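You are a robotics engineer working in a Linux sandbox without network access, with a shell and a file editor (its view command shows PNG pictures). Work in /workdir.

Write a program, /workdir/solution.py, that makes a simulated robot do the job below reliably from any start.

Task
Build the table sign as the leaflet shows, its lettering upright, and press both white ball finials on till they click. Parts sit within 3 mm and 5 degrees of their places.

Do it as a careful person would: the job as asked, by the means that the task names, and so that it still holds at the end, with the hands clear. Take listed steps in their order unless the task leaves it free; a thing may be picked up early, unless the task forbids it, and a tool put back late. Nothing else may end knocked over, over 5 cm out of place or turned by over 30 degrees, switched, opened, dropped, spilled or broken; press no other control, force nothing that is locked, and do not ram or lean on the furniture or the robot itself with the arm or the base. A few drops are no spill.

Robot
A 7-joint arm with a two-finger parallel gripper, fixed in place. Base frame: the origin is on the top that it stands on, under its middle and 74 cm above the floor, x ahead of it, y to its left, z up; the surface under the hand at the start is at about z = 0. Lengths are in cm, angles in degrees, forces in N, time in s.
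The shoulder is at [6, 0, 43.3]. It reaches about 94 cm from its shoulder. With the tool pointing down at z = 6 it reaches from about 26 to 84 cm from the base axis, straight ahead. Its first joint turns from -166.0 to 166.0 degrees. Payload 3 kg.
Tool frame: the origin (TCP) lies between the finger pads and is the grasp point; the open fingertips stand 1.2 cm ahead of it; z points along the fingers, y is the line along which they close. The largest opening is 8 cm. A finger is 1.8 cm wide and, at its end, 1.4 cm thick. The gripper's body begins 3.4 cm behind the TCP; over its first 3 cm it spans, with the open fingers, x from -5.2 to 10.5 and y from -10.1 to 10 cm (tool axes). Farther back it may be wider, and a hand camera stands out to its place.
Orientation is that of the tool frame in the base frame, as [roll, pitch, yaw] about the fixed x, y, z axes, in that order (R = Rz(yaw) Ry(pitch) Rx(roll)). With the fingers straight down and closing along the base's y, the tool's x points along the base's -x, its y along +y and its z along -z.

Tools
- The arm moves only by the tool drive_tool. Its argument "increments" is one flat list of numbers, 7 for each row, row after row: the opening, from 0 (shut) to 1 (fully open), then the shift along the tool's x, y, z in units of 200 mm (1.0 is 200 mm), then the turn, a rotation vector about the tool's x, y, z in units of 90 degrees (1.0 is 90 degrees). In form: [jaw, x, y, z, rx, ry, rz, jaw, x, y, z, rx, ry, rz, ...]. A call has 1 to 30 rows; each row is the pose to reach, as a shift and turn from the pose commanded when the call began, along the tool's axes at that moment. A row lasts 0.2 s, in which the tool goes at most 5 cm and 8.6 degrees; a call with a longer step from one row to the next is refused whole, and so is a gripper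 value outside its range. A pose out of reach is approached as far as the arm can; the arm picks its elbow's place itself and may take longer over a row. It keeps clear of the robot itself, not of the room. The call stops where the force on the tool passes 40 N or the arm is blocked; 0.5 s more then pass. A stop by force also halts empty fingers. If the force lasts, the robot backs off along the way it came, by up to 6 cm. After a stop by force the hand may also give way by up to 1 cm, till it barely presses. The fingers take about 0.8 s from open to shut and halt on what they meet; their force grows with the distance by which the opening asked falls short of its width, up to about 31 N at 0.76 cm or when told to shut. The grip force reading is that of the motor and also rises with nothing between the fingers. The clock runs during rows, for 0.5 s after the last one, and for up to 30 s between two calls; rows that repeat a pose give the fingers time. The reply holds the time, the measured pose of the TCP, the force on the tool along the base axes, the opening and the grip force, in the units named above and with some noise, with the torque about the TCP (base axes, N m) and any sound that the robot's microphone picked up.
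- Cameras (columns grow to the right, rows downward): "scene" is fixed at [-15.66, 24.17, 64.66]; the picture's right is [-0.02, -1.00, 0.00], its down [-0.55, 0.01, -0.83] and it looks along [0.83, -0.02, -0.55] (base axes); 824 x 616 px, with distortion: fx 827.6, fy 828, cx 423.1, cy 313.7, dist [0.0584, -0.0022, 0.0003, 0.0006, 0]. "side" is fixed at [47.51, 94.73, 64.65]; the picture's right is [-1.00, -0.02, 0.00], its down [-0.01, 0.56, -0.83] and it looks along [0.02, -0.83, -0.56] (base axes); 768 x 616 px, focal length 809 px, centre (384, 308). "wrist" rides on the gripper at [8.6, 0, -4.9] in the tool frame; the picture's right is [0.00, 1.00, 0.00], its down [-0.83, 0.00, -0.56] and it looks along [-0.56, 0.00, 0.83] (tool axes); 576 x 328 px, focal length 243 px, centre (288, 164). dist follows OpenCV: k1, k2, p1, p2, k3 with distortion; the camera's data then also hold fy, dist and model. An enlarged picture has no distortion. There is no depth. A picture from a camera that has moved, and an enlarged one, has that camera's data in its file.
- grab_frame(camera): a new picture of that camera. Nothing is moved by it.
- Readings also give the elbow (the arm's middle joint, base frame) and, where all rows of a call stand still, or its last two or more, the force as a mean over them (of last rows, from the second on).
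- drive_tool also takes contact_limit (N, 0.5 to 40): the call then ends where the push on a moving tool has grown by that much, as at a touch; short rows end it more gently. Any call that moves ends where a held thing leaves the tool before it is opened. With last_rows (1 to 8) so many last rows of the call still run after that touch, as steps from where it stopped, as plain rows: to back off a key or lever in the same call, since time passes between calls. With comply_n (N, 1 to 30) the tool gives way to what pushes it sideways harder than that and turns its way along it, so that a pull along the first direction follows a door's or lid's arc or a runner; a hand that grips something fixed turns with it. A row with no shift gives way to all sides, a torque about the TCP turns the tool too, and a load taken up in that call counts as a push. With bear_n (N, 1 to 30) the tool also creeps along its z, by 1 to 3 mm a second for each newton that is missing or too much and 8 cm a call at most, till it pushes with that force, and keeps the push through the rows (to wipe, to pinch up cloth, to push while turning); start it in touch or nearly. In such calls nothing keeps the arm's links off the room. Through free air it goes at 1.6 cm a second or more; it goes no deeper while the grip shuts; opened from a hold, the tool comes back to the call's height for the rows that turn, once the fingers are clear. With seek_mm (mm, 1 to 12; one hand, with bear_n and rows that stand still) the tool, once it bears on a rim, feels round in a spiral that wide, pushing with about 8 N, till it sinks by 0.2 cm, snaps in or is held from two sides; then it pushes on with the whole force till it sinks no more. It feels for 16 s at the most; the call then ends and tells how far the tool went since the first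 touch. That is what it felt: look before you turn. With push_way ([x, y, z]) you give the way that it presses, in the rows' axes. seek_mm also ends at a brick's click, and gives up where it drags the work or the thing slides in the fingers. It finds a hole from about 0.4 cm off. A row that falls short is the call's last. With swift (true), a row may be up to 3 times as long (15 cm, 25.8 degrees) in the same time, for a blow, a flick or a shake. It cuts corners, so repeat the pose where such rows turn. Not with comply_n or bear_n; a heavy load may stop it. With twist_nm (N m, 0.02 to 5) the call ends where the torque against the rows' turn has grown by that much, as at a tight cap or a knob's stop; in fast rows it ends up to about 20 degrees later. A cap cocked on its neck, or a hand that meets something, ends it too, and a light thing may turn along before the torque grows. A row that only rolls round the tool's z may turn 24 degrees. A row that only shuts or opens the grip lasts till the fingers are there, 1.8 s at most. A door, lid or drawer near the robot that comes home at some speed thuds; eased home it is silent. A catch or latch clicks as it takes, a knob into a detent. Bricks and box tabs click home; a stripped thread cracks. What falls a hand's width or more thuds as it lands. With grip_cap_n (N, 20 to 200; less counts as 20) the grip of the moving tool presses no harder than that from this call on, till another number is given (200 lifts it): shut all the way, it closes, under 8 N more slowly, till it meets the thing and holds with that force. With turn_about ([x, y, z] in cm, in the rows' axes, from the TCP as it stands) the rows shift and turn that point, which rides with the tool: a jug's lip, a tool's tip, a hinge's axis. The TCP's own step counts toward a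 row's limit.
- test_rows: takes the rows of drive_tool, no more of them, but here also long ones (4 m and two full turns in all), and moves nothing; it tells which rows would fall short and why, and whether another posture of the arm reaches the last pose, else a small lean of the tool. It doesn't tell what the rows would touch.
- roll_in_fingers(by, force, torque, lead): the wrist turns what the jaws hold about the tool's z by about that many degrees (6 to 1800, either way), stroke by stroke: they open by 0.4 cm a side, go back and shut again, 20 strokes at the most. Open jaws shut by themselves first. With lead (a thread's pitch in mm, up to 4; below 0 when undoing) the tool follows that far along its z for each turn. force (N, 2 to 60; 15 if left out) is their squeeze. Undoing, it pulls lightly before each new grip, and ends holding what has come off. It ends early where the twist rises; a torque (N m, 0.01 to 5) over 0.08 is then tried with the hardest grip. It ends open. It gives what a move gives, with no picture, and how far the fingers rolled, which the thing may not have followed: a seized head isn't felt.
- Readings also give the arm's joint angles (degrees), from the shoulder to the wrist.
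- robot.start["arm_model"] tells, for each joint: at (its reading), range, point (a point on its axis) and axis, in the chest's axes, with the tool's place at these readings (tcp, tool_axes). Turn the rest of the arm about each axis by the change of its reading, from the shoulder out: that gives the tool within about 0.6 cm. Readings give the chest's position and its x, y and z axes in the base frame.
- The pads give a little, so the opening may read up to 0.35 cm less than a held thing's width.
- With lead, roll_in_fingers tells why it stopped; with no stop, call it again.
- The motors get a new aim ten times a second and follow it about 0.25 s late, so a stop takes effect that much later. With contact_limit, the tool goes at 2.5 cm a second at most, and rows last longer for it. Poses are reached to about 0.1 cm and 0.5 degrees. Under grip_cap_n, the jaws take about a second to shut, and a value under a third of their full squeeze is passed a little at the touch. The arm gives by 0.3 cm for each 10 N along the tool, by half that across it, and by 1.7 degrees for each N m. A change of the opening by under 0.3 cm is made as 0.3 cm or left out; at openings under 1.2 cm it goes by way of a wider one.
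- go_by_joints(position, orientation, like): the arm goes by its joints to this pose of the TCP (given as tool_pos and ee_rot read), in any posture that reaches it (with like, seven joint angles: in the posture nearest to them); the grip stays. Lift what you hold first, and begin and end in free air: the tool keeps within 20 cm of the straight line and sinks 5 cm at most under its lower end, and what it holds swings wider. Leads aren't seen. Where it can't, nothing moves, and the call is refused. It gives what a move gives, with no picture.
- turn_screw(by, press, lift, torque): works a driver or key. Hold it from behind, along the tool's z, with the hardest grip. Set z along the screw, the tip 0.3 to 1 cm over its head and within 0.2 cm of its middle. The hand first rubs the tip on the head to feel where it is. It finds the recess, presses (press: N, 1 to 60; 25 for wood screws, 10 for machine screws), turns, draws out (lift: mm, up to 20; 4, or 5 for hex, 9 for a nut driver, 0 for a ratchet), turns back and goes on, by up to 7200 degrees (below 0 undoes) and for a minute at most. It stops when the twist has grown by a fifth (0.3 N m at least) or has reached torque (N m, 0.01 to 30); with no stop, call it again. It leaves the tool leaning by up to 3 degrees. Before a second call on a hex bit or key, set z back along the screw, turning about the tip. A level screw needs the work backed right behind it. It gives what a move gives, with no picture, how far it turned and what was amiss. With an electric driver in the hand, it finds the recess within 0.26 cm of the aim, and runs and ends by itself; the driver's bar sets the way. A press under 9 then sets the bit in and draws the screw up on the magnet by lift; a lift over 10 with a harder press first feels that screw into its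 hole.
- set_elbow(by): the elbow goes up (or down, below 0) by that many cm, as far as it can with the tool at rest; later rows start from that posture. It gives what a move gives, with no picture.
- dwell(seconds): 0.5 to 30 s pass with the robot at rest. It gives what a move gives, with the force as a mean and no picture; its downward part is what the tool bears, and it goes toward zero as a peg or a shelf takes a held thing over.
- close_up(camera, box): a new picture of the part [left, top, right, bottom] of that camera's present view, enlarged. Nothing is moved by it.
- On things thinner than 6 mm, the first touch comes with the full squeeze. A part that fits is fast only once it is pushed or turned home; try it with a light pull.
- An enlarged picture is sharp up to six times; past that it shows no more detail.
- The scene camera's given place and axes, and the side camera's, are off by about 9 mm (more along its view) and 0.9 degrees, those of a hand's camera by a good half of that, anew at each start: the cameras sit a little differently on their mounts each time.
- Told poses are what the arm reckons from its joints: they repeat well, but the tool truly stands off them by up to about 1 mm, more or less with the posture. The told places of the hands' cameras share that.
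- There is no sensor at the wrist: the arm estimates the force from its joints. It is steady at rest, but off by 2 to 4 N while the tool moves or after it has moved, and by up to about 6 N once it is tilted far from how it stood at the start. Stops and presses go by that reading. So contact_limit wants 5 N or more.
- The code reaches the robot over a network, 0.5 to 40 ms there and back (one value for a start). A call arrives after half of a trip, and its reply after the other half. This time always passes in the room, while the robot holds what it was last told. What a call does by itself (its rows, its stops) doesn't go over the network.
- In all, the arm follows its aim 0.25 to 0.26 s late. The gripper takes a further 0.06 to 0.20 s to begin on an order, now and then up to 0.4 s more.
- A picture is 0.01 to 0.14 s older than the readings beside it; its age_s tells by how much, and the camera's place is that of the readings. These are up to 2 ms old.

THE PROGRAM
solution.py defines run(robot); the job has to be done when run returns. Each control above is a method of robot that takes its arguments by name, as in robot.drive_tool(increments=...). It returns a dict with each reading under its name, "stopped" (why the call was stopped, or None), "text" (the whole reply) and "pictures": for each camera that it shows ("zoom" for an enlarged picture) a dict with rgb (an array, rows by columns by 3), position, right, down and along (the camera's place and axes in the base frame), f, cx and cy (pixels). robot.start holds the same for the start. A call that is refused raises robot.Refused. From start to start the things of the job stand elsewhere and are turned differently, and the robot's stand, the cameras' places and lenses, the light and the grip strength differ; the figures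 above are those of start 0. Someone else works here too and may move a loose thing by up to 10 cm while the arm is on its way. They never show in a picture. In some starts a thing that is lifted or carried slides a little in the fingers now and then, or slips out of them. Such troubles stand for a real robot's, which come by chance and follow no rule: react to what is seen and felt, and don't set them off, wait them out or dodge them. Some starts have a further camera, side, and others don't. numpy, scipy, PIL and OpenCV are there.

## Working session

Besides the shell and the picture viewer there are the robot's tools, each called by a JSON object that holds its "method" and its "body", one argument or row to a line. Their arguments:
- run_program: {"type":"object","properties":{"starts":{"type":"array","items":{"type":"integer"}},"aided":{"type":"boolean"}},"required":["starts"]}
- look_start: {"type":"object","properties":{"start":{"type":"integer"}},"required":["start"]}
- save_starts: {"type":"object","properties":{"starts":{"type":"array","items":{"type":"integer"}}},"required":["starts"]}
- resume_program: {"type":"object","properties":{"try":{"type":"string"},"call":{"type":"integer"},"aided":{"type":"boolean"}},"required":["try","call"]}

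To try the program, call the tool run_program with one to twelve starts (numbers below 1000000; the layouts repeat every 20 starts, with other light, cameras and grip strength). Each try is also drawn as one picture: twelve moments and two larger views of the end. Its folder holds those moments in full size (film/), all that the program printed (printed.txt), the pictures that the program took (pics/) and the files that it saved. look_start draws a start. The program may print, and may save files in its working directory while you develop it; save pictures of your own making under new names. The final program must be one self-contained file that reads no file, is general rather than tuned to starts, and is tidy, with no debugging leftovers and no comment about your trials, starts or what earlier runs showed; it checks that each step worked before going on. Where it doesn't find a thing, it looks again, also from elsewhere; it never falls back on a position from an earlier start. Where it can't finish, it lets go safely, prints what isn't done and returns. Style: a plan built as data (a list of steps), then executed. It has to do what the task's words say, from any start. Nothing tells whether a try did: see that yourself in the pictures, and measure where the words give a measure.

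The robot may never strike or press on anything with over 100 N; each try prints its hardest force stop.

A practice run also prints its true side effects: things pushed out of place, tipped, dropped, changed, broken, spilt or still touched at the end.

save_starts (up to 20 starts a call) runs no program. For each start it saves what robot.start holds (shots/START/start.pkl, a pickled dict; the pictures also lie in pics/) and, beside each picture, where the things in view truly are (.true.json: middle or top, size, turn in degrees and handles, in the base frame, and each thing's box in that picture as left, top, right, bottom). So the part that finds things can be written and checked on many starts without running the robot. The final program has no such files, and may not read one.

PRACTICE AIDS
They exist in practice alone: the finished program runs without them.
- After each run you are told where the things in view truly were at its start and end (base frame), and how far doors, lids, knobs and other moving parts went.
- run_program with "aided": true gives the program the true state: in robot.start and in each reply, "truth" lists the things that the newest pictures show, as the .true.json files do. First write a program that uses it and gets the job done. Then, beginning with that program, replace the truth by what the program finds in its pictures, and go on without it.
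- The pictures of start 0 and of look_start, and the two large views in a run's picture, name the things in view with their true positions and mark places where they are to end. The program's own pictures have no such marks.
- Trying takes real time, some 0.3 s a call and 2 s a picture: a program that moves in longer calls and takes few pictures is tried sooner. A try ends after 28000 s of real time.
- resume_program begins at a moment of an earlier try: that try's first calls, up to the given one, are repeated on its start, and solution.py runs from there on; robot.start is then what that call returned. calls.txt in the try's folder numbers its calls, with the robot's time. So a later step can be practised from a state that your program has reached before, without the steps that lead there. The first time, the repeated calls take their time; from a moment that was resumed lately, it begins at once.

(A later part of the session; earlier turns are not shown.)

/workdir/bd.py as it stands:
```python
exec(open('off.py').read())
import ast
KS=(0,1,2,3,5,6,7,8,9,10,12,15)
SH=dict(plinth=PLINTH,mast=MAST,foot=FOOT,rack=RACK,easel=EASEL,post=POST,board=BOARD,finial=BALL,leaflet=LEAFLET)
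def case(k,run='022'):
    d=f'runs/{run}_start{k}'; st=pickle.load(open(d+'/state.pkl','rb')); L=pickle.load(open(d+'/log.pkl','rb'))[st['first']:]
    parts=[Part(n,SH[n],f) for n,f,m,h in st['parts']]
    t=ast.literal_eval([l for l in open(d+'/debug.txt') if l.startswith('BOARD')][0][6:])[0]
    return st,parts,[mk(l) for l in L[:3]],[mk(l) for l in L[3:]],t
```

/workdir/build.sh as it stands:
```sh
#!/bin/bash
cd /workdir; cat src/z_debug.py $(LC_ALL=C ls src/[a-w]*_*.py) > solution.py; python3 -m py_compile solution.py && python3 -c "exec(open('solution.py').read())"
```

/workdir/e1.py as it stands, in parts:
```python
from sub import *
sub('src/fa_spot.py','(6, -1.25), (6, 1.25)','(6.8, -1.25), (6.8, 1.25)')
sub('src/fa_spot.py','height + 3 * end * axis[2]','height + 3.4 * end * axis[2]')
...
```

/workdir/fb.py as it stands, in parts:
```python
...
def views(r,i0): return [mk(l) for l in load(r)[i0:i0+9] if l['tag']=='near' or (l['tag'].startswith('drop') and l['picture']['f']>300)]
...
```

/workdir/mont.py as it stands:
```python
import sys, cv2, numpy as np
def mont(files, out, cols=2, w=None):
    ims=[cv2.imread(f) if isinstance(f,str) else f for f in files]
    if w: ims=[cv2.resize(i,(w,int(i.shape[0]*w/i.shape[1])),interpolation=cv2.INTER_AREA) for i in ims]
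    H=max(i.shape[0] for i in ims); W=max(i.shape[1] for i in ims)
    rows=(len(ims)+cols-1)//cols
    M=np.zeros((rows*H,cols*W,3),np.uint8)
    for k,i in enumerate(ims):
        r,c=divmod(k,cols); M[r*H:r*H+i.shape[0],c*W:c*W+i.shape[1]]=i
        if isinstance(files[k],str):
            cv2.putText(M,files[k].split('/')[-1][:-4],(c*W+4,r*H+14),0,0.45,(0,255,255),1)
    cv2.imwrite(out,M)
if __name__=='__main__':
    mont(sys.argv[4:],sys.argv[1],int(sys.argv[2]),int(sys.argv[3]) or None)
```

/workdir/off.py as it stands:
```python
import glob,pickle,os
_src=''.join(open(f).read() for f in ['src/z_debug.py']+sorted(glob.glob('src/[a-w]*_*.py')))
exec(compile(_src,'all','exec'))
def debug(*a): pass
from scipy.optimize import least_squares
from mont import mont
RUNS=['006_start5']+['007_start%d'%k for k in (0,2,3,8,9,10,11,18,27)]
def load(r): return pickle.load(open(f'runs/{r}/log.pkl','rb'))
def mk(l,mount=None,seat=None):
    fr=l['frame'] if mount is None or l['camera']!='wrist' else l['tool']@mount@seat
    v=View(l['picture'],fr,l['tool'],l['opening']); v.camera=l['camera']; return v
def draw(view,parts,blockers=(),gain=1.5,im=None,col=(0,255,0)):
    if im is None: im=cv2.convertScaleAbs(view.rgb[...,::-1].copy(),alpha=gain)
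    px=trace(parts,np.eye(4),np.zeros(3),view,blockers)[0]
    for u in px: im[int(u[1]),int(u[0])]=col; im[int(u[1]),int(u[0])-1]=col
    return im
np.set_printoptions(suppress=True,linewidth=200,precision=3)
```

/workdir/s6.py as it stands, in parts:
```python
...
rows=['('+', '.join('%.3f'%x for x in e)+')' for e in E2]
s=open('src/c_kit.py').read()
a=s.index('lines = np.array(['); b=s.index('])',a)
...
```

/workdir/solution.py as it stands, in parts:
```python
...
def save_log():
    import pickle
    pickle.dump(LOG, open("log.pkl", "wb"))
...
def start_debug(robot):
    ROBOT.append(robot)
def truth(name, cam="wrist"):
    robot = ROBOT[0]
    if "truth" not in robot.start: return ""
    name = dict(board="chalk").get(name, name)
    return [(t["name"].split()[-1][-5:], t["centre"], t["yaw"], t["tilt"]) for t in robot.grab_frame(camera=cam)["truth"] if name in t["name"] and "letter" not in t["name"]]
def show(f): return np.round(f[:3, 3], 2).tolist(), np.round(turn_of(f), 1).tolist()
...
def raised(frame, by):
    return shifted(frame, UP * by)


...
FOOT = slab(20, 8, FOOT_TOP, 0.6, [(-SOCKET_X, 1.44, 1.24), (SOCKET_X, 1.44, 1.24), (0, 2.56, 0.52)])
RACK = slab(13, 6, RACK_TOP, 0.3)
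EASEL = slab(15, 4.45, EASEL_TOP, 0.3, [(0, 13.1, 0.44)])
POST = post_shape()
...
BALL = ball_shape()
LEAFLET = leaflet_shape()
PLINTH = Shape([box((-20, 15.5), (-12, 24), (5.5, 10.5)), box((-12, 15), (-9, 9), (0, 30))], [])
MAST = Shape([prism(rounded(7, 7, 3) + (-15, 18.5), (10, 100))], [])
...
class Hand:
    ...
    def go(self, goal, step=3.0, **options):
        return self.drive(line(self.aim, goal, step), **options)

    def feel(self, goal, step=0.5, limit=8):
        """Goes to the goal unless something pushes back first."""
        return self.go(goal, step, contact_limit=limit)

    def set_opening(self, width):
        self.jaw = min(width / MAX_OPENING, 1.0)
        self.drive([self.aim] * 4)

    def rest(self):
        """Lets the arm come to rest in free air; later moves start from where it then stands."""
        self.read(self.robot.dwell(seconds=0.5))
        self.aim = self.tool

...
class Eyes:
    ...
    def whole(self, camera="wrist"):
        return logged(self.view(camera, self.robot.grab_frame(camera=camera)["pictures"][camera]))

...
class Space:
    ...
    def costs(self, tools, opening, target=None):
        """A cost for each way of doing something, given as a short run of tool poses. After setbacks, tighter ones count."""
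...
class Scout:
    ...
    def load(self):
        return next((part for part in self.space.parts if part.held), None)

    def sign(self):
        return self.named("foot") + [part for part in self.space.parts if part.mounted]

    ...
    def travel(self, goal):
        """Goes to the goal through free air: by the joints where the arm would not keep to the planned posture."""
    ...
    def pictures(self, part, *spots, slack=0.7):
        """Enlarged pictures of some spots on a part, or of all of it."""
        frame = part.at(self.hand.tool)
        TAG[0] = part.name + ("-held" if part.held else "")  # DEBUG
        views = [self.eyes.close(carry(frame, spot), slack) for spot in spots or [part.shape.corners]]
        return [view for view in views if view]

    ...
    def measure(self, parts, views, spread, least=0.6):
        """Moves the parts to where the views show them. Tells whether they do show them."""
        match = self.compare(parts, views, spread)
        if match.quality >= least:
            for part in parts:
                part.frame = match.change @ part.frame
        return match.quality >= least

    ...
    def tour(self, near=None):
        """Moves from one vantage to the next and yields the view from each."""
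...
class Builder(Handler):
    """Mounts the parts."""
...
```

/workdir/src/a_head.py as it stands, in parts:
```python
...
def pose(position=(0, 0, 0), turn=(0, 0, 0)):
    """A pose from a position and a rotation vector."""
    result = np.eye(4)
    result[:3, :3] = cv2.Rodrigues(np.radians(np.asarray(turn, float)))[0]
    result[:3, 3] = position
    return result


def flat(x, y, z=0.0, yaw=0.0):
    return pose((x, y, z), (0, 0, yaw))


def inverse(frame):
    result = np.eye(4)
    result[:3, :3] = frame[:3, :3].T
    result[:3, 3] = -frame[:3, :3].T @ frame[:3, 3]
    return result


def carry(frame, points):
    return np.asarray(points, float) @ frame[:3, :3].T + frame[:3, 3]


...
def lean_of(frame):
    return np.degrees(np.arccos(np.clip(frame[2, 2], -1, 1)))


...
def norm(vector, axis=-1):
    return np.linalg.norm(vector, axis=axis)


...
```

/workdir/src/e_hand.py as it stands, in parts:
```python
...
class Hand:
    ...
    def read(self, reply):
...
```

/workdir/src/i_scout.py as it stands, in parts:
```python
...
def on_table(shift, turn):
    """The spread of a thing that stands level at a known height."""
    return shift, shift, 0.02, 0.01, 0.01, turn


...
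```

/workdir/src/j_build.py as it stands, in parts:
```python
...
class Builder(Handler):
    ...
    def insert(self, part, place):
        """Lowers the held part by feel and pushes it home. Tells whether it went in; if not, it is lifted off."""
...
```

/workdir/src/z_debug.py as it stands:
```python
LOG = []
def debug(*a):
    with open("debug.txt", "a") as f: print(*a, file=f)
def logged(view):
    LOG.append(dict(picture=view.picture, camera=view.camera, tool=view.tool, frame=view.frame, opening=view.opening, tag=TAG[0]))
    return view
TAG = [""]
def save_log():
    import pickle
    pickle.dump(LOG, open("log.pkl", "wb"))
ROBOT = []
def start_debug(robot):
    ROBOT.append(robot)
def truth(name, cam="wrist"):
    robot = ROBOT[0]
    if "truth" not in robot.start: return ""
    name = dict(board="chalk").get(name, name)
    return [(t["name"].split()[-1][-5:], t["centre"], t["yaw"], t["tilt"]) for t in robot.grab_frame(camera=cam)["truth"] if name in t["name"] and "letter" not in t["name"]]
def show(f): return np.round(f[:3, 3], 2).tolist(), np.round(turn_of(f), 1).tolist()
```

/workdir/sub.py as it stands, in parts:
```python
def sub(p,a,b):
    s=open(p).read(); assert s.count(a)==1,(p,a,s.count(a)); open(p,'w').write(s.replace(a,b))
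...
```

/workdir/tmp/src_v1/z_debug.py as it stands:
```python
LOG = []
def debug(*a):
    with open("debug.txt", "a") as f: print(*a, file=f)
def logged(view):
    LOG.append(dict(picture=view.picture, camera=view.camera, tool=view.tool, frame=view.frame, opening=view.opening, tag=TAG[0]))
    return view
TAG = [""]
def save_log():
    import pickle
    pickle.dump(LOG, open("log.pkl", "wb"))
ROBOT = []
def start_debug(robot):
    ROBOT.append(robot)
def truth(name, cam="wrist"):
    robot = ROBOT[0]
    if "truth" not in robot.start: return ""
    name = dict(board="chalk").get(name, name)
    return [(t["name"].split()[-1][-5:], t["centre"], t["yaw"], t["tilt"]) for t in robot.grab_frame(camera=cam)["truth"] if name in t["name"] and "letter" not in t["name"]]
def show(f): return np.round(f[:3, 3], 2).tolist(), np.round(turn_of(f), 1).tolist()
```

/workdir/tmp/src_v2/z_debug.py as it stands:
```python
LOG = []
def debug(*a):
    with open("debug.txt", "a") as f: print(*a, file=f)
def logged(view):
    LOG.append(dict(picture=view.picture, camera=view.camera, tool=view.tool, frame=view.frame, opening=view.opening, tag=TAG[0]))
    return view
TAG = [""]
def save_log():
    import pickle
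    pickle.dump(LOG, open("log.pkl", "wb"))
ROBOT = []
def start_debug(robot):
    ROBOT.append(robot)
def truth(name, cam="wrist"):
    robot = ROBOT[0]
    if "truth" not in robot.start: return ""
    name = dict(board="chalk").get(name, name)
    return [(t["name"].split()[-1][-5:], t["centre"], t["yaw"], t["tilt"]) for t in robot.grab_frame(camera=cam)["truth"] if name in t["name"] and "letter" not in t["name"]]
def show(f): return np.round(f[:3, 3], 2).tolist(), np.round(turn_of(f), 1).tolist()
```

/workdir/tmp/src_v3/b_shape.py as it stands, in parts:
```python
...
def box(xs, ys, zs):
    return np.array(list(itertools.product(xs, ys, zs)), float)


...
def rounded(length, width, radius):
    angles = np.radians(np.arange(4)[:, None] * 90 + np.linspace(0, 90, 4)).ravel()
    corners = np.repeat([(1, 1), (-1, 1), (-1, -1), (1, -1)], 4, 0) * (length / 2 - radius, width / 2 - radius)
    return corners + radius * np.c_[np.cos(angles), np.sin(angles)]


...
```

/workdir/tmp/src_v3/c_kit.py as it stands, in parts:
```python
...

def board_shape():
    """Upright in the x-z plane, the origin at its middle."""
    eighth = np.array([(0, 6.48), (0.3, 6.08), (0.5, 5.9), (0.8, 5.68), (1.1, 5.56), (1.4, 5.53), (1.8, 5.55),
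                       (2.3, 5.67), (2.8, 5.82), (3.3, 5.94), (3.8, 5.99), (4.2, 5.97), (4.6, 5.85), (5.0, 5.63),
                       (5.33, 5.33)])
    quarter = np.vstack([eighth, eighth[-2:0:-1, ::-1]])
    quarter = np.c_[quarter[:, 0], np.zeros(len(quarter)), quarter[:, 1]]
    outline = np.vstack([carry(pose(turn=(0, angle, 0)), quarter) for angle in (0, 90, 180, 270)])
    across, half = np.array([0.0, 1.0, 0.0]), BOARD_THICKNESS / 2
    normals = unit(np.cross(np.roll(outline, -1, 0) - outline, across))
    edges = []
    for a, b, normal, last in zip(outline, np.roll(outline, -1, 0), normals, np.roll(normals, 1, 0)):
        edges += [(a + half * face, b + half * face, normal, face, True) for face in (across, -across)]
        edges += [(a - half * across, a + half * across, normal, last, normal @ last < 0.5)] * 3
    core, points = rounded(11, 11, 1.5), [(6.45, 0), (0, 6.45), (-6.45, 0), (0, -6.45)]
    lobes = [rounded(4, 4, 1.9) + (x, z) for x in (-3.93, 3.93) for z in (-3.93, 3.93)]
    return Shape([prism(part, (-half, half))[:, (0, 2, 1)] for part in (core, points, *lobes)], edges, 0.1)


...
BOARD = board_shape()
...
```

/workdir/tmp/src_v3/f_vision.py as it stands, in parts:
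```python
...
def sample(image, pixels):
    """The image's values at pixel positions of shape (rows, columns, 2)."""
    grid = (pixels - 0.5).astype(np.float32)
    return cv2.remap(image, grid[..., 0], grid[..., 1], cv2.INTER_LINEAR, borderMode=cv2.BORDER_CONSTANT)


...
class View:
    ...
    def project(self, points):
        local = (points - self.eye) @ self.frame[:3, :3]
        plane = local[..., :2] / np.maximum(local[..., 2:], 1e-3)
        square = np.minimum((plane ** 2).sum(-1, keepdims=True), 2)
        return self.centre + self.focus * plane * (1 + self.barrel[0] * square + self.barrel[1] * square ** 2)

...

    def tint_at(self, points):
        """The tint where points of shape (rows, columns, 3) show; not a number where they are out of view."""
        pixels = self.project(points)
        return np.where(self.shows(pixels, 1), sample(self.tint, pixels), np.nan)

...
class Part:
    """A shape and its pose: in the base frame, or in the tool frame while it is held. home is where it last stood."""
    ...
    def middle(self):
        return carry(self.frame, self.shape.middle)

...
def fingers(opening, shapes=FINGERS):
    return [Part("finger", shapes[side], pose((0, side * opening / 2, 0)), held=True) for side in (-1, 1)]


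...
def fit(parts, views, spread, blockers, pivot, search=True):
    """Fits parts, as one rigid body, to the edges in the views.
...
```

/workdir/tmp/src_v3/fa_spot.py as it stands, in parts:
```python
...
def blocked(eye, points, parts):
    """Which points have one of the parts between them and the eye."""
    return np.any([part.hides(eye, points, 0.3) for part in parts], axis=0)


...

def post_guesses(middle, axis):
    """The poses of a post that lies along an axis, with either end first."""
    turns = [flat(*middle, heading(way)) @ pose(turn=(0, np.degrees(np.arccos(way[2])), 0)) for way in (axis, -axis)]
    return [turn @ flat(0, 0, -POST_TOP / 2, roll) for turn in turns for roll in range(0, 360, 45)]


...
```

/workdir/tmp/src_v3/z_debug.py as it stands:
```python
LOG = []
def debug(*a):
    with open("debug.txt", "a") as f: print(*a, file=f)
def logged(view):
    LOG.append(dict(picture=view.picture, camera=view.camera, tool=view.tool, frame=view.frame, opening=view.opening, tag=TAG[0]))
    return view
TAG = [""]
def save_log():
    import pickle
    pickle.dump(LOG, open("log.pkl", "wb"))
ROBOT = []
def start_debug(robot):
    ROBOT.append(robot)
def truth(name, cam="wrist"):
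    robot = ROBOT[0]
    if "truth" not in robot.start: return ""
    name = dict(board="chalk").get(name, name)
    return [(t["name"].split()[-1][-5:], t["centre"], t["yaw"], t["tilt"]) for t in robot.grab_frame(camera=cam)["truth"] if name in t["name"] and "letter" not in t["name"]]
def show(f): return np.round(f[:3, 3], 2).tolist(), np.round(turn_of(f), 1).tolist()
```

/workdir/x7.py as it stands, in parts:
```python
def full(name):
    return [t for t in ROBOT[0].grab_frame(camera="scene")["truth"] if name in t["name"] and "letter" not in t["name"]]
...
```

View /workdir/tmp/m.png

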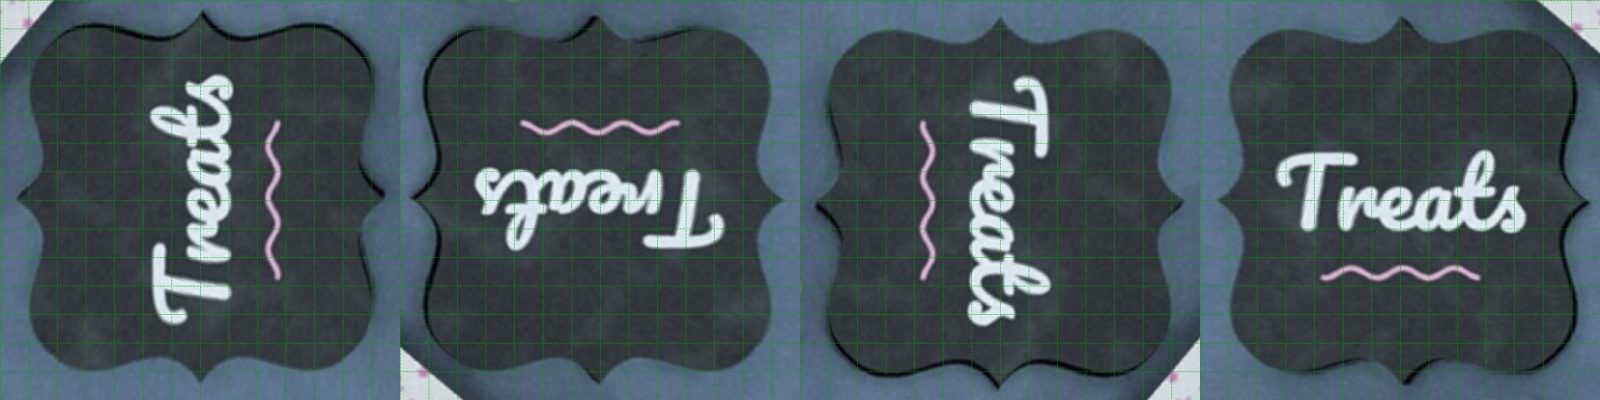

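View /workdir/tmp/m2.png

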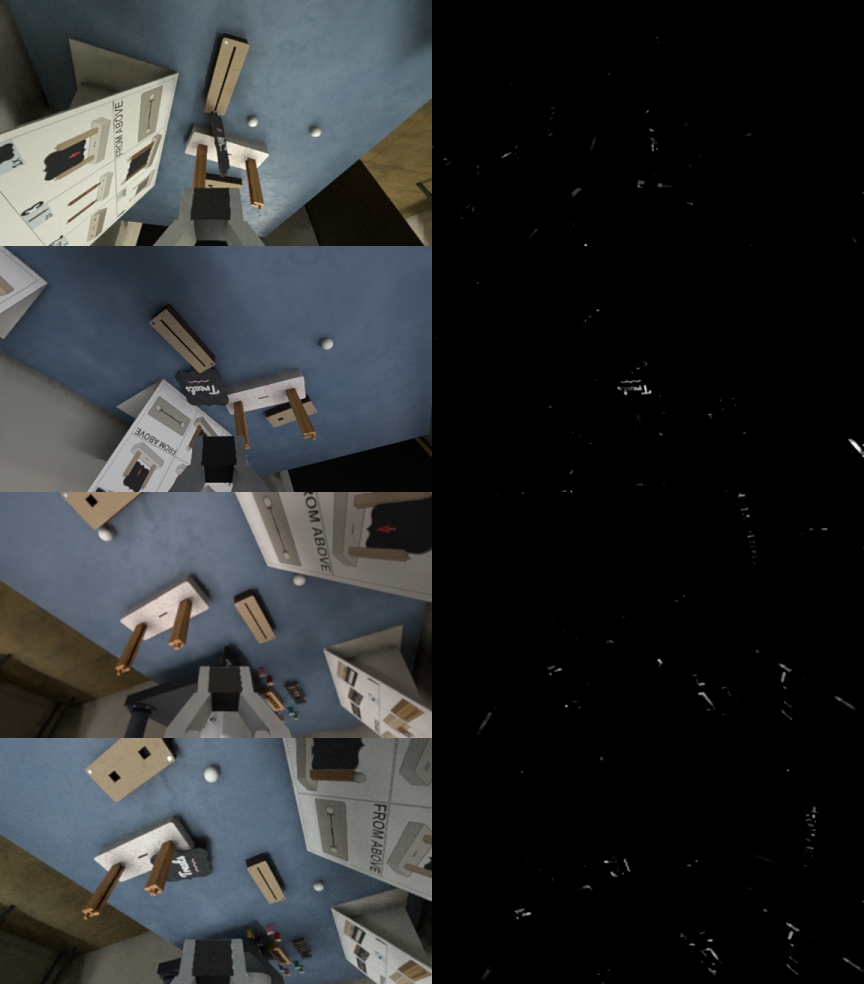

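```bash
cd /workdir && cat > tmp/ed3.py <<'EOF'
from sub import *
sub('src/c_kit.py','''def board_shape():
    """Upright in the x-z plane, the origin at its middle."""
''','''def board_outline():
    """Upright in the x-z plane, the origin at its middle."""
''')
sub('src/c_kit.py','''    outline = np.vstack([carry(pose(turn=(0, angle, 0)), quarter) for angle in (0, 90, 180, 270)])
''','''    return np.vstack([carry(pose(turn=(0, angle, 0)), quarter) for angle in (0, 90, 180, 270)])


def board_shape():
    outline = board_outline()
''')
sub('src/f_vision.py','''    def tint_at(self''','''    def slate(self, table):
        """Near 1 on what is darker and less blue than the table, thin bright strokes left out."""
        ground = np.log(cv2.morphologyEx(self.tones, cv2.MORPH_OPEN, np.ones((7, 7))))
        light, tint = 2 * ground.mean(2), 2 * (ground[..., 0] - ground[..., 2]) - table
        dark = np.median(light[np.abs(tint) < 0.1]) - light
        return np.clip(dark / 0.3 - 0.3, 0, 1) * np.clip(np.minimum(tint / 0.08 - 0.8, (0.75 - tint) / 0.15), 0, 1)

    def tint_at(self''')
sub('src/fa_spot.py','''def post_guesses''','''def fallen_boards(views, middle, table):
    """Yields the poses in which the board's outline best takes in a slate-coloured patch of all the views."""
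    outline = board_outline()[::2]
    inner = np.vstack([0.88 * outline, 0.6 * outline[::3], 0.3 * outline[::7]])
    probes = np.vstack([inner, 1.14 * outline])
    weights = np.r_[np.full(len(inner), 1 / len(inner)), np.full(len(outline), -0.8 / len(outline))]
    maps = [view.slate(table).astype(np.float32) for view in views]
    random, found = np.random.default_rng(0), []
    for _ in range(3):
        places = middle * (1, 1, 0) + random.uniform((-25, -25, 0), (25, 25, 9), (30000, 3))
        turns = Rotation.from_euler("xyz", random.uniform(-180, 180, (30000, 3)) * (0.3, 0.3, 1), degrees=True)
        turns = turns * Rotation.from_euler("x", 90, degrees=True)
        for keep, sway in ((300, 2.0), (200, 1.4), (100, 1.0), (50, 0.6), (20, 0.4), (10, 0.2), (1, 0.0)):
            points = np.einsum("nij,pj->npi", turns.as_matrix(), probes) + places[:, None]
            scores = np.mean([sample(cv2.GaussianBlur(image, (0, 0), 1 + sway), view.project(points)) @ weights
                              for image, view in zip(maps, views)], axis=0)
            scores -= (points[:, :len(inner), 2].min(1) < -0.5) + sum(norm(places - place) < 7 for place in found)
            best = np.argsort(-scores)[np.arange(6000) % keep]
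            places = places[best] + random.normal(0, sway / 2, (6000, 3))
            turns = Rotation.from_rotvec(random.normal(0, 6 * sway, (6000, 3)), degrees=True) * turns[best]
        debug("board lead", scores.max().round(2), places[0].round(1))  # DEBUG
        if scores.max() < 0.3:
            return
        found.append(places[0])
        yield pose(places[0], turns[0].as_rotvec(degrees=True))


def post_guesses''')
EOF
PYTHONPATH=. python3 tmp/ed3.py && cat > t13.py <<'EOF'
exec(open('bd.py').read())
import time,sys
def debug(*a): print('    ',*a)
rows=[]
for k in KS:
    st,parts,W,C,t=case(k)
    steps = np.arange(-10, 11, 2.0)
    points = np.vstack([carry(p.frame, box(steps, steps, [0])) for p in parts if p.name in("foot", "rack", "easel")])
    table=np.nanmedian(np.concatenate([v.tint_at(points[None])[0][~blocked(v.eye, points, parts)] for v in W]))
    t0=time.time(); mid=st['missing'][0][1][:3,3]
    F=list(itertools.islice(fallen_boards(W,mid,table),1))
    print(k,t,'err',[(round(norm(f[:3,3]-t[1]),1),round(lean_of(f@pose(turn=(90,0,0))))) for f in F],round(time.time()-t0,1))
    v=W[0]; im=cv2.cvtColor((v.slate(table)*255).astype(np.uint8),cv2.COLOR_GRAY2BGR)
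    for f in F: draw(v,[Part('b',BOARD,f)],im=im,col=(0,0,255))
    rows.append(cv2.resize(im,(432,246),interpolation=cv2.INTER_AREA))
cv2.imwrite('tmp/m.png',np.vstack([np.hstack(rows[i:i+3]) for i in range(0,12,3)]))
EOF
python3 t13.py
```

```text
     board lead 0.49 [75.1 41.1  2. ]
0 ('board', [75.5, 41.6, 2.0], 38.0, 88) err [(np.float64(0.6), 167)] 9.5
     board lead 0.76 [51.5 16.2  7.8]
1 ('board', [51.5, 16.1, 7.7], -106.0, 44) err [(np.float64(0.1), 89)] 9.3
     board lead 0.75 [ 37.4 -21.7   2.8]
2 ('board', [37.6, -21.4, 2.7], 175.0, 70) err [(np.float64(0.4), 157)] 9.5
     board lead 0.78 [27.3 31.6  7.4]
3 ('board', [27.5, 31.6, 7.2], -90.0, 0) err [(np.float64(0.2), 91)] 9.0
     board lead 0.92 [22.3 46.1  0.1]
5 ('board', [22.3, 46.1, 0.2], -103.0, 90) err [(np.float64(0.1), 180)] 9.7
     board lead 0.58 [ 5.9 18.1  9.6]
6 ('board', [24.3, 36.9, 3.2], -148.0, 67) err [(np.float64(27.0), 150)] 9.3
     board lead 0.88 [  8.3 -61.6   2.3]
7 ('board', [8.2, -61.9, 2.1], -152.0, 84) err [(np.float64(0.3), 168)] 9.3
     board lead 0.88 [33.3 -4.6  2.8]
8 ('board', [33.2, -4.4, 3.2], 168.0, 90) err [(np.float64(0.5), 176)] 9.4
     board lead 0.87 [36.7  1.1  3.4]
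9 ('board', [36.4, 1.1, 3.3], -131.0, 90) err [(np.float64(0.3), 177)] 10.3
     board lead 0.65 [15.2 15.9  6.1]
10 ('board', [15.1, 15.9, 6.4], 89.0, 169) err [(np.float64(0.4), 97)] 9.0
     board lead 0.77 [13.4 51.6  2.4]
12 ('board', [13.2, 51.6, 2.4], -114.0, 84) err [(np.float64(0.2), 163)] 8.9
     board lead 0.83 [13.9 46.6 10.2]
15 ('board', [14.5, 46.6, 10.3], 177.0, 4) err [(np.float64(0.6), 92)] 9.3
```

View /workdir/tmp/m.png

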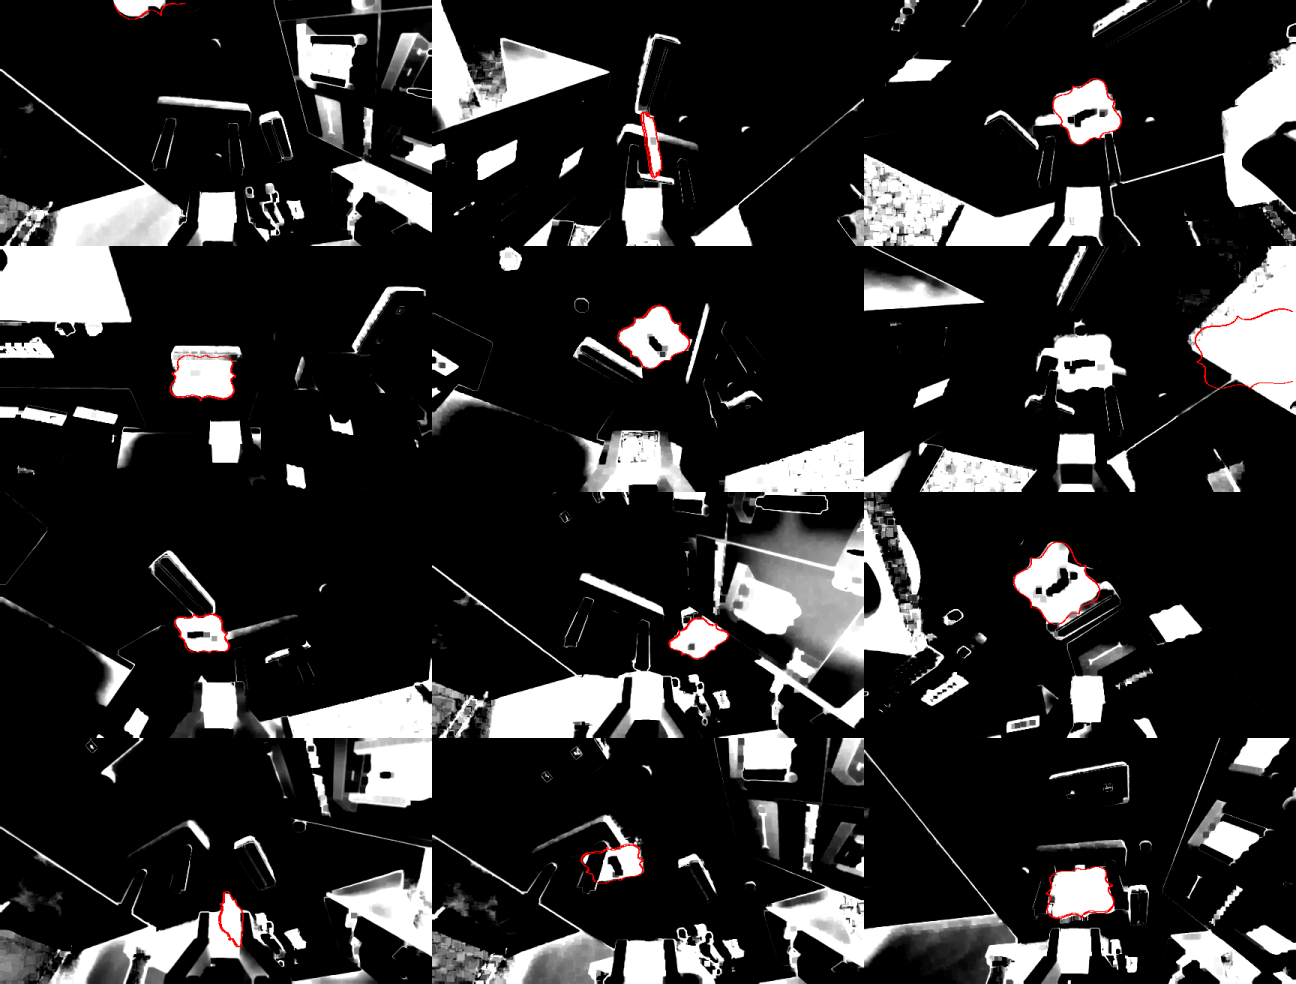

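```bash
cd /workdir && sed -i 's/maps = \[view.slate(table).astype(np.float32) for view in views\]/maps = [view.slate(table).astype(np.float32) - 0.5 for view in views]/; s/if scores.max() < 0.3:/if scores.max() < 0.25:/' src/fa_spot.py && for d in runs/022_start*; do python3 - $d <<'EOF'
import sys,re
d=sys.argv[1]; L=[l.split() for l in open(d+'/calls.txt')]
for a,b in zip(L,L[1:]):
    if b[0].isdigit() and a[0].isdigit() and a[3]=='dwell' or (len(b)>3 and b[3]=='dwell' and a[3]=='grab_frame'):
        if b[3]=='dwell' and a[3]=='grab_frame': last=b
print(d,last)
EOF
done; head -3 runs/022_start5/calls.txt; cat > res.py <<'EOF'
"""res.py RUN tail.py : builds a solution that restores the builder's state of that run"""
import sys,pickle,base64,zlib,os,numpy as np
run=sys.argv[1]
st=pickle.load(open(f'runs/{run}/state.pkl','rb'))
k=int(run.split('start')[1])
s=pickle.load(open('shots/0/start.pkl','rb'))
st['start']={a:s[a] for a in ('arm_model','chest axes','chest position')}
os.system('./build.sh')
with open('solution.py','a') as f:
    f.write('\nimport pickle,base64\nSTATE=pickle.loads(base64.b64decode(%r))\n'%base64.b64encode(pickle.dumps(st)))
    f.write('''
SH=dict(plinth=PLINTH,mast=MAST,foot=FOOT,rack=RACK,easel=EASEL,post=POST,board=BOARD,finial=BALL,leaflet=LEAFLET)
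def restore(robot):
    start_debug(robot)
    robot.start.update(STATE['start'])
    robot.start['pictures']={c:robot.grab_frame(camera=c)['pictures'][c] for c in ('wrist','scene')}
    b=Builder(robot)
    def mkp(n,f,m,h):
        p=Part(n,SH[n],f); p.mounted,p.home=m,h; return p
    b.space.parts=[mkp(*p) for p in STATE['parts']]; b.missing=[mkp(*p) for p in STATE['missing']]
    b.space.sites=list(STATE['sites']); b.eyes.mount=STATE['mount']; b.eyes.seat=STATE['seat']; b.bearing=STATE['bearing']
    b.hand.set_opening(8)
    b.overviews=list(itertools.islice(b.tour(),2))
    return b
''')
    f.write(open(sys.argv[2]).read())
EOF
cat > y1.py <<'EOF'

def run(robot):
    b = restore(robot); hand = b.hand
    board = Part("board", BOARD, pose((22.29, 46.16, 0.18), (-75.1, -59.5, 59.2)))
    b.space.parts.append(board); b.missing = []
    ways = []
    for side in (-1, 1):
        c = np.array([np.cos(np.radians(28)), 0, -np.sin(np.radians(28))]) * (side, 1, 1)
        t = np.array([np.sin(np.radians(28)), 0, np.cos(np.radians(28))]) * (side, 1, 1)
        z = np.array([0, 1.0, 0]) * -np.sign(board.frame[2, 1])
        g = np.eye(4); g[:3, :3] = np.array([t, np.cross(z, t), z]).T
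        g[:3, 3] = 0.2 * c + 5.9 * t - z * (1.2 - 0.1)
        tool = board.frame @ g
        ways.append((b.space.costs([[raised(tool, 6), raised(tool, 0.5)]], 8, board)[0], side, g))
    debug("ways", [(round(w[0]), w[1]) for w in ways])
    g = min(ways, key=lambda w: w[0])[2]
    hand.set_opening(8)
    b.travel(raised(board.frame @ g, 6))
    b.measure([board], b.pictures(board), (0.2, 0.2, 0.05, 0.3, 0.3, 1), 0.45)
    goal = board.frame @ g
    hand.go(raised(goal, 1.0)); hand.rest()
    hand.feel(raised(goal, -0.6), 0.1, 5); hand.rest()
    debug("touch at", hand.tool[2, 3])
    hand.go(raised(hand.aim, 0.08)); hand.rest()
    b.eyes.whole()
    hand.set_opening(0); hand.rest()
    b.eyes.whole()
    for up in (0.5, 2, 8):
        hand.go(raised(hand.aim, up), 0.5); hand.rest()
        debug("lift", up, hand.opening, truth("board"))
    b.eyes.whole()
    robot.dwell(seconds=10); hand.rest()
    debug("later", hand.opening, truth("board"))
    hand.go(raised(hand.aim, 15), 2); hand.rest()
    for k in range(3):
        hand.go(hand.aim @ pose(turn=(0, 25, 0))); hand.rest()
        debug("tilt", k, hand.opening, show(hand.tool), truth("board"))
    b.eyes.whole(); b.eyes.whole("scene")
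    save_log()
EOF
python3 res.py 022_start5 y1.py
```

```text
runs/022_start0 ['175', '228.3', 's', 'dwell']
runs/022_start1 ['239', '330.0', 's', 'dwell']
runs/022_start10 ['205', '264.3', 's', 'dwell']
runs/022_start12 ['183', '253.3', 's', 'dwell']
runs/022_start15 ['176', '244.4', 's', 'dwell']
runs/022_start2 ['211', '273.7', 's', 'dwell']
runs/022_start3 ['175', '232.2', 's', 'dwell']
runs/022_start5 ['175', '244.1', 's', 'dwell']
runs/022_start6 ['234', '336.4', 's', 'dwell']
runs/022_start7 ['183', '245.0', 's', 'dwell']
runs/022_start8 ['288', '382.6', 's', 'dwell']
runs/022_start9 ['189', '254.7', 's', 'dwell']
1 0.1 s grab_frame
2 3.1 s drive_tool
3 4.1 s drive_tool
```

{"method": "resume_program", "body": {
  "try": "022_start5",
  "call": 175,
  "aided": true
}}

```text
start 5: the program ran to its end; ended at 314 s after 61 calls; force stops 0; side effects: none; picture: runs/023_start5/film.png
truly, at the start (base frame, cm): terrazzo sign foot middle [15.5, 56.9, 1.6], turned -144.0 degrees; grooved post middle [20.3, 77.5, 8.0], turned 0.0 degrees; grooved post middle [26.7, 77.5, 8.0], turned 0.0 degrees; treats chalkboard middle [32.5, 42.0, 7.2], turned -90.0 degrees; white ball finial middle [19.1, 69.6, 1.1], turned 70.0 degrees; white ball finial middle [24.7, 30.8, 1.1], turned -38.0 degrees; yellow letter block middle [18.5, 19.5, 1.5], turned 0.0 degrees
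truly, at the end (base frame, cm): terrazzo sign foot middle [15.5, 56.9, 1.6], turned -144.0 degrees; grooved post middle [20.9, 60.8, 8.7], turned 36.0 degrees; grooved post middle [10.2, 53.0, 8.7], turned -144.0 degrees; treats chalkboard middle [24.0, 48.1, 0.2], turned -103.0 degrees; white ball finial middle [19.1, 69.6, 1.1], turned 70.0 degrees; white ball finial middle [24.7, 30.8, 1.1], turned -38.0 degrees; yellow letter block middle [18.5, 19.5, 1.5], turned 0.0 degrees; pink letter block middle [25.3, 19.0, 1.5], turned -90.0 degrees; purple letter block middle [19.0, 13.2, 1.5], turned -90.0 degrees; red letter block middle [25.7, 13.0, 1.5], turned 90.0 degrees
```

```bash
cd /workdir && sed -n '/^ways/,$p' runs/023_start5/debug.txt | cut -c1-170 | sed -n '1p;9,26p'; cat > lv.py <<'EOF'
import sys,pickle,cv2,numpy as np
from mont import mont
L=pickle.load(open(f'runs/{sys.argv[1]}/log.pkl','rb'))
idx=eval(sys.argv[2]); 
mont([cv2.convertScaleAbs(L[i]['picture']['rgb'][...,::-1].copy(),alpha=1.3) for i in idx],'tmp/m.png',int(sys.argv[3]) if len(sys.argv)>3 else 2,int(sys.argv[4]) if len(sys.argv)>4 else None)
print(len(L))
EOF
python3 lv.py 023_start5 "[-5,-4]"
```

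```text
ways [(1006, -1), (1016, 1)]
   t 270.8 p [16.61, 44.47, 7.26] F [0.1, -1.9, 1.0] w 8.0 q [71, 34, 3, 140, -15, 7, 73] 
fit ['board']  q 0.92 [-0.06 -0.05 -0.01] [0.  0.1 0. ] -> ([22.23, 46.11, 0.17], [-75.0, -59.5, 59.3]) n560 L3
   t 272.4 p [16.59, 44.48, 2.3] F [2.1, -0.7, 0.6] w 8.0 q [73, 42, 1, 135, -15, 2, 74] 
   t 273.5 p [16.54, 44.41, 2.28] F [1.7, -0.1, 0.2] w 8.0 q [73, 42, 1, 135, -15, 2, 74] 
   t 276.5 p [16.54, 44.45, 1.25] F [1.0, -1.0, 0.5] w 8.0 q [74, 44, 0, 134, -15, 1, 74] ["stopped in row 12: the force on the tool changed by as much as was asked; the 
   t 277.6 p [16.54, 44.46, 1.25] F [1.0, -0.8, 0.3] w 8.0 q [74, 44, 0, 134, -15, 1, 74] 
touch at 1.25
   t 278.3 p [16.54, 44.44, 1.38] F [0.2, -0.3, -0.6] w 8.0 q [74, 44, 0, 134, -15, 2, 74] 
   t 279.3 p [16.53, 44.43, 1.36] F [0.2, -0.3, -0.6] w 8.0 q [74, 44, 0, 134, -15, 2, 74] 
   t 281.7 p [16.46, 44.45, 1.32] F [-3.7, -0.4, 0.4] w 0.0 q [73, 44, 1, 135, -15, 1, 74] 
   t 282.8 p [16.46, 44.45, 1.32] F [-3.6, -0.6, 0.4] w 0.0 q [73, 44, 1, 135, -15, 1, 74] 
   t 283.5 p [16.49, 44.35, 1.8] F [-2.3, -1.0, 0.0] w 0.0 q [73, 43, 1, 135, -15, 1, 74] 
   t 284.6 p [16.49, 44.36, 1.8] F [-2.3, -1.0, 0.1] w 0.0 q [73, 43, 1, 135, -15, 1, 74] 
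lift 0.5 0.0 [('board', [24.0, 47.9, 0.4], -101.0, 88)]
   t 286.0 p [16.57, 44.46, 3.82] F [1.1, 0.0, -1.3] w 0.0 q [72, 40, 2, 137, -15, 3, 73] 
   t 287.0 p [16.57, 44.45, 3.8] F [1.1, -0.1, -1.4] w 0.0 q [72, 40, 2, 137, -15, 3, 74] 
lift 2 0.0 [('board', [24.0, 48.1, 0.2], -103.0, 90)]
   t 291.0 p [16.55, 44.44, 11.76] F [0.7, 0.0, 0.3] w 0.0 q [68, 26, 6, 143, -12, 12, 71] 
8
```

View /workdir/tmp/m.png

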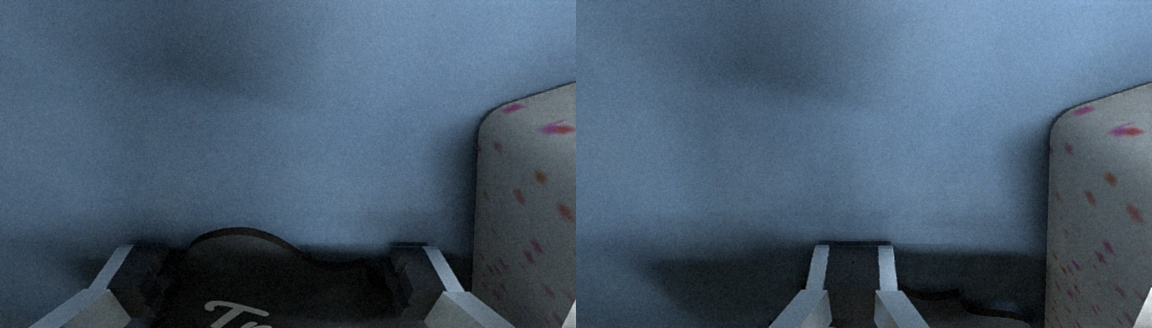

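```bash
cd /workdir && python3 - <<'EOF'
s=open('y1.py').read()
i=s.index('    hand.go(raised(hand.aim, 0.08))')
s=s[:i]+'''    hand.go(raised(hand.aim, 0.03)); hand.rest()
    for w in (7.6, 7.25, 6.9, 6.55, 6.2, 5.85, 5.5, 5.0, 4.5):
        hand.set_opening(w); hand.rest()
        r = robot.dwell(seconds=0.5)
        v = b.eyes.whole()
        debug("W", w, hand.opening, r["gripper_force"], r["contact_force"], truth("board"))
    save_log()
'''
open('y2.py','w').write(s)
EOF
python3 res.py 022_start5 y2.py
```

```text
(no output)
```

{"method": "resume_program", "body": {
  "try": "022_start5",
  "call": 175,
  "aided": true
}}

```text
start 5: the program ran to its end; ended at 311 s after 76 calls; force stops 0; side effects: none; picture: runs/024_start5/film.png
truly, at the start (base frame, cm): terrazzo sign foot middle [15.5, 56.9, 1.6], turned -144.0 degrees; grooved post middle [20.3, 77.5, 8.0], turned 0.0 degrees; grooved post middle [26.7, 77.5, 8.0], turned 0.0 degrees; treats chalkboard middle [32.5, 42.0, 7.2], turned -90.0 degrees; white ball finial middle [19.1, 69.6, 1.1], turned 70.0 degrees; white ball finial middle [24.7, 30.8, 1.1], turned -38.0 degrees; yellow letter block middle [18.5, 19.5, 1.5], turned 0.0 degrees
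truly, at the end (base frame, cm): terrazzo sign foot middle [15.5, 56.9, 1.6], turned -144.0 degrees; grooved post middle [20.9, 60.8, 8.7], turned 36.0 degrees; grooved post middle [10.2, 53.0, 8.7], turned -144.0 degrees; treats chalkboard middle [23.1, 47.1, 0.2], turned -108.0 degrees; white ball finial middle [19.1, 69.6, 1.1], turned 70.0 degrees; white ball finial middle [24.7, 30.8, 1.1], turned -38.0 degrees; yellow letter block middle [18.5, 19.5, 1.5], turned 0.0 degrees; pink letter block middle [25.3, 19.0, 1.5], turned -90.0 degrees
```

```bash
cd /workdir && grep "^W" runs/024_start5/debug.txt; python3 - <<'EOF'
import pickle,cv2,numpy as np
from mont import mont
L=pickle.load(open('runs/024_start5/log.pkl','rb'))
mont([cv2.convertScaleAbs(cv2.resize(l['picture']['rgb'][200:,100:476,::-1].copy(),None,fx=1.7,fy=1.7),alpha=2.5) for l in L[-9:-1]],'tmp/m.png',2)
EOF
```

```text
W 7.6 7.6 0.1 [-0.6, -0.4, -0.9] [('board', [22.3, 46.1, 0.2], -103.0, 90)]
W 7.25 7.3 0.1 [-0.7, -0.5, -1.1] [('board', [22.3, 46.1, 0.2], -104.0, 90)]
W 6.9 6.88 0.1 [-0.6, -0.4, -0.9] [('board', [22.9, 46.5, 0.2], -104.0, 90)]
W 6.55 6.58 0.1 [-0.5, -0.5, -0.9] [('board', [22.9, 46.5, 0.2], -104.0, 90)]
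W 6.2 6.18 0.0 [-0.7, -0.5, -0.9] [('board', [22.9, 46.6, 0.2], -104.0, 90)]
W 5.85 5.88 0.0 [-0.7, -0.6, -0.8] [('board', [23.0, 46.7, 0.2], -105.0, 90)]
W 5.5 5.48 0.1 [-0.7, -0.5, -0.9] [('board', [23.0, 46.8, 0.2], -106.0, 90)]
W 5.0 4.98 0.0 [-0.6, -0.7, -1.0] [('board', [23.1, 46.9, 0.2], -107.0, 90)]
W 4.5 4.48 0.1 [-0.8, -0.5, -1.0] [('board', [23.1, 47.1, 0.2], -108.0, 90)]
```

View /workdir/tmp/m.png

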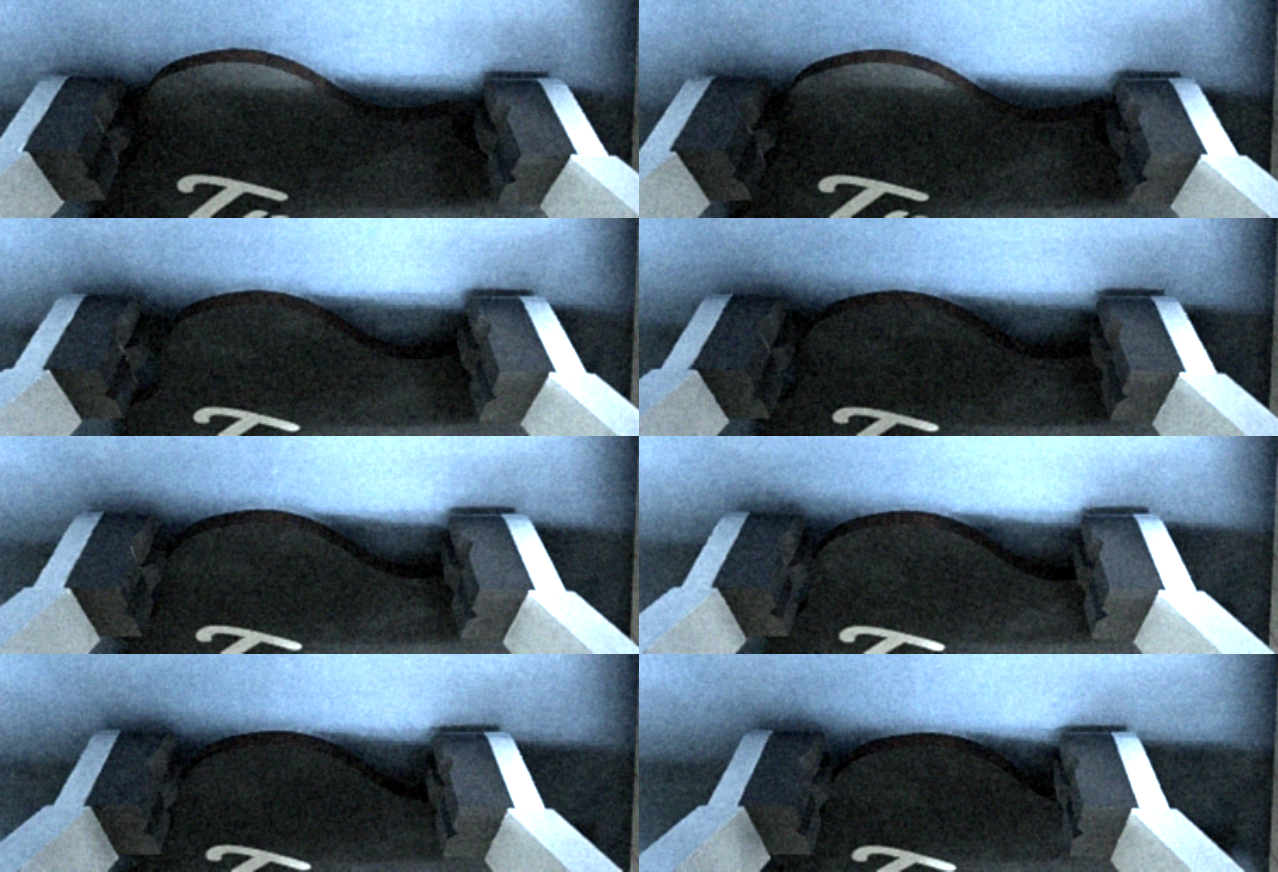

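```bash
cd /workdir && cat > t14.py <<'EOF'
exec(open('off.py').read())
import sys,re,ast
run=sys.argv[1]
L=load(run); T=[ast.literal_eval(l[l.index('[('):])[0] for l in open(f'runs/{run}/debug.txt') if l.startswith('W')]
f0=pose((22.23,46.11,0.17),(-75.0,-59.5,59.3))
ims=[]
for l,t in list(zip(L[-len(T):],T))[:9]:
    v=mk(l)
    f=flat(*t[1][:2],0,t[2]+103)@pose((-22.23,-46.11,0))@f0
    b=Part('b',BOARD,f); m=fit([b],[v],on_table(0.1,0.7),fingers(l['opening']),b.middle(),False); f=m.change@f
    loc=inverse(l['tool'])@f; o=carry(loc,board_outline())
    im=np.full((230,430,3),255,np.uint8); P=lambda p:(int(215+p[1]*40),int(110-p[0]*40))
    cv2.polylines(im,[np.array([P(p) for p in o])],True,(0,0,0),1,cv2.LINE_AA)
    cv2.polylines(im,[np.array([P(p) for p in carry(loc,np.insert(rounded(12,12,2),1,0,axis=1))])],True,(200,200,0),1,cv2.LINE_AA)
    for s in(-1,1): cv2.rectangle(im,P((0.9,s*l['opening']/2)),P((-0.9,s*(l['opening']/2+1.4))),(0,0,255),1)
    cv2.putText(im,'%.2f q%.2f z%.2f'%(l['opening'],m.quality,loc[2,3]),(5,15),0,0.5,(0,0,0)); ims.append(im)
mont(ims,'tmp/m.png',3)
EOF
python3 t14.py 024_start5
```

```text
(no output)
```

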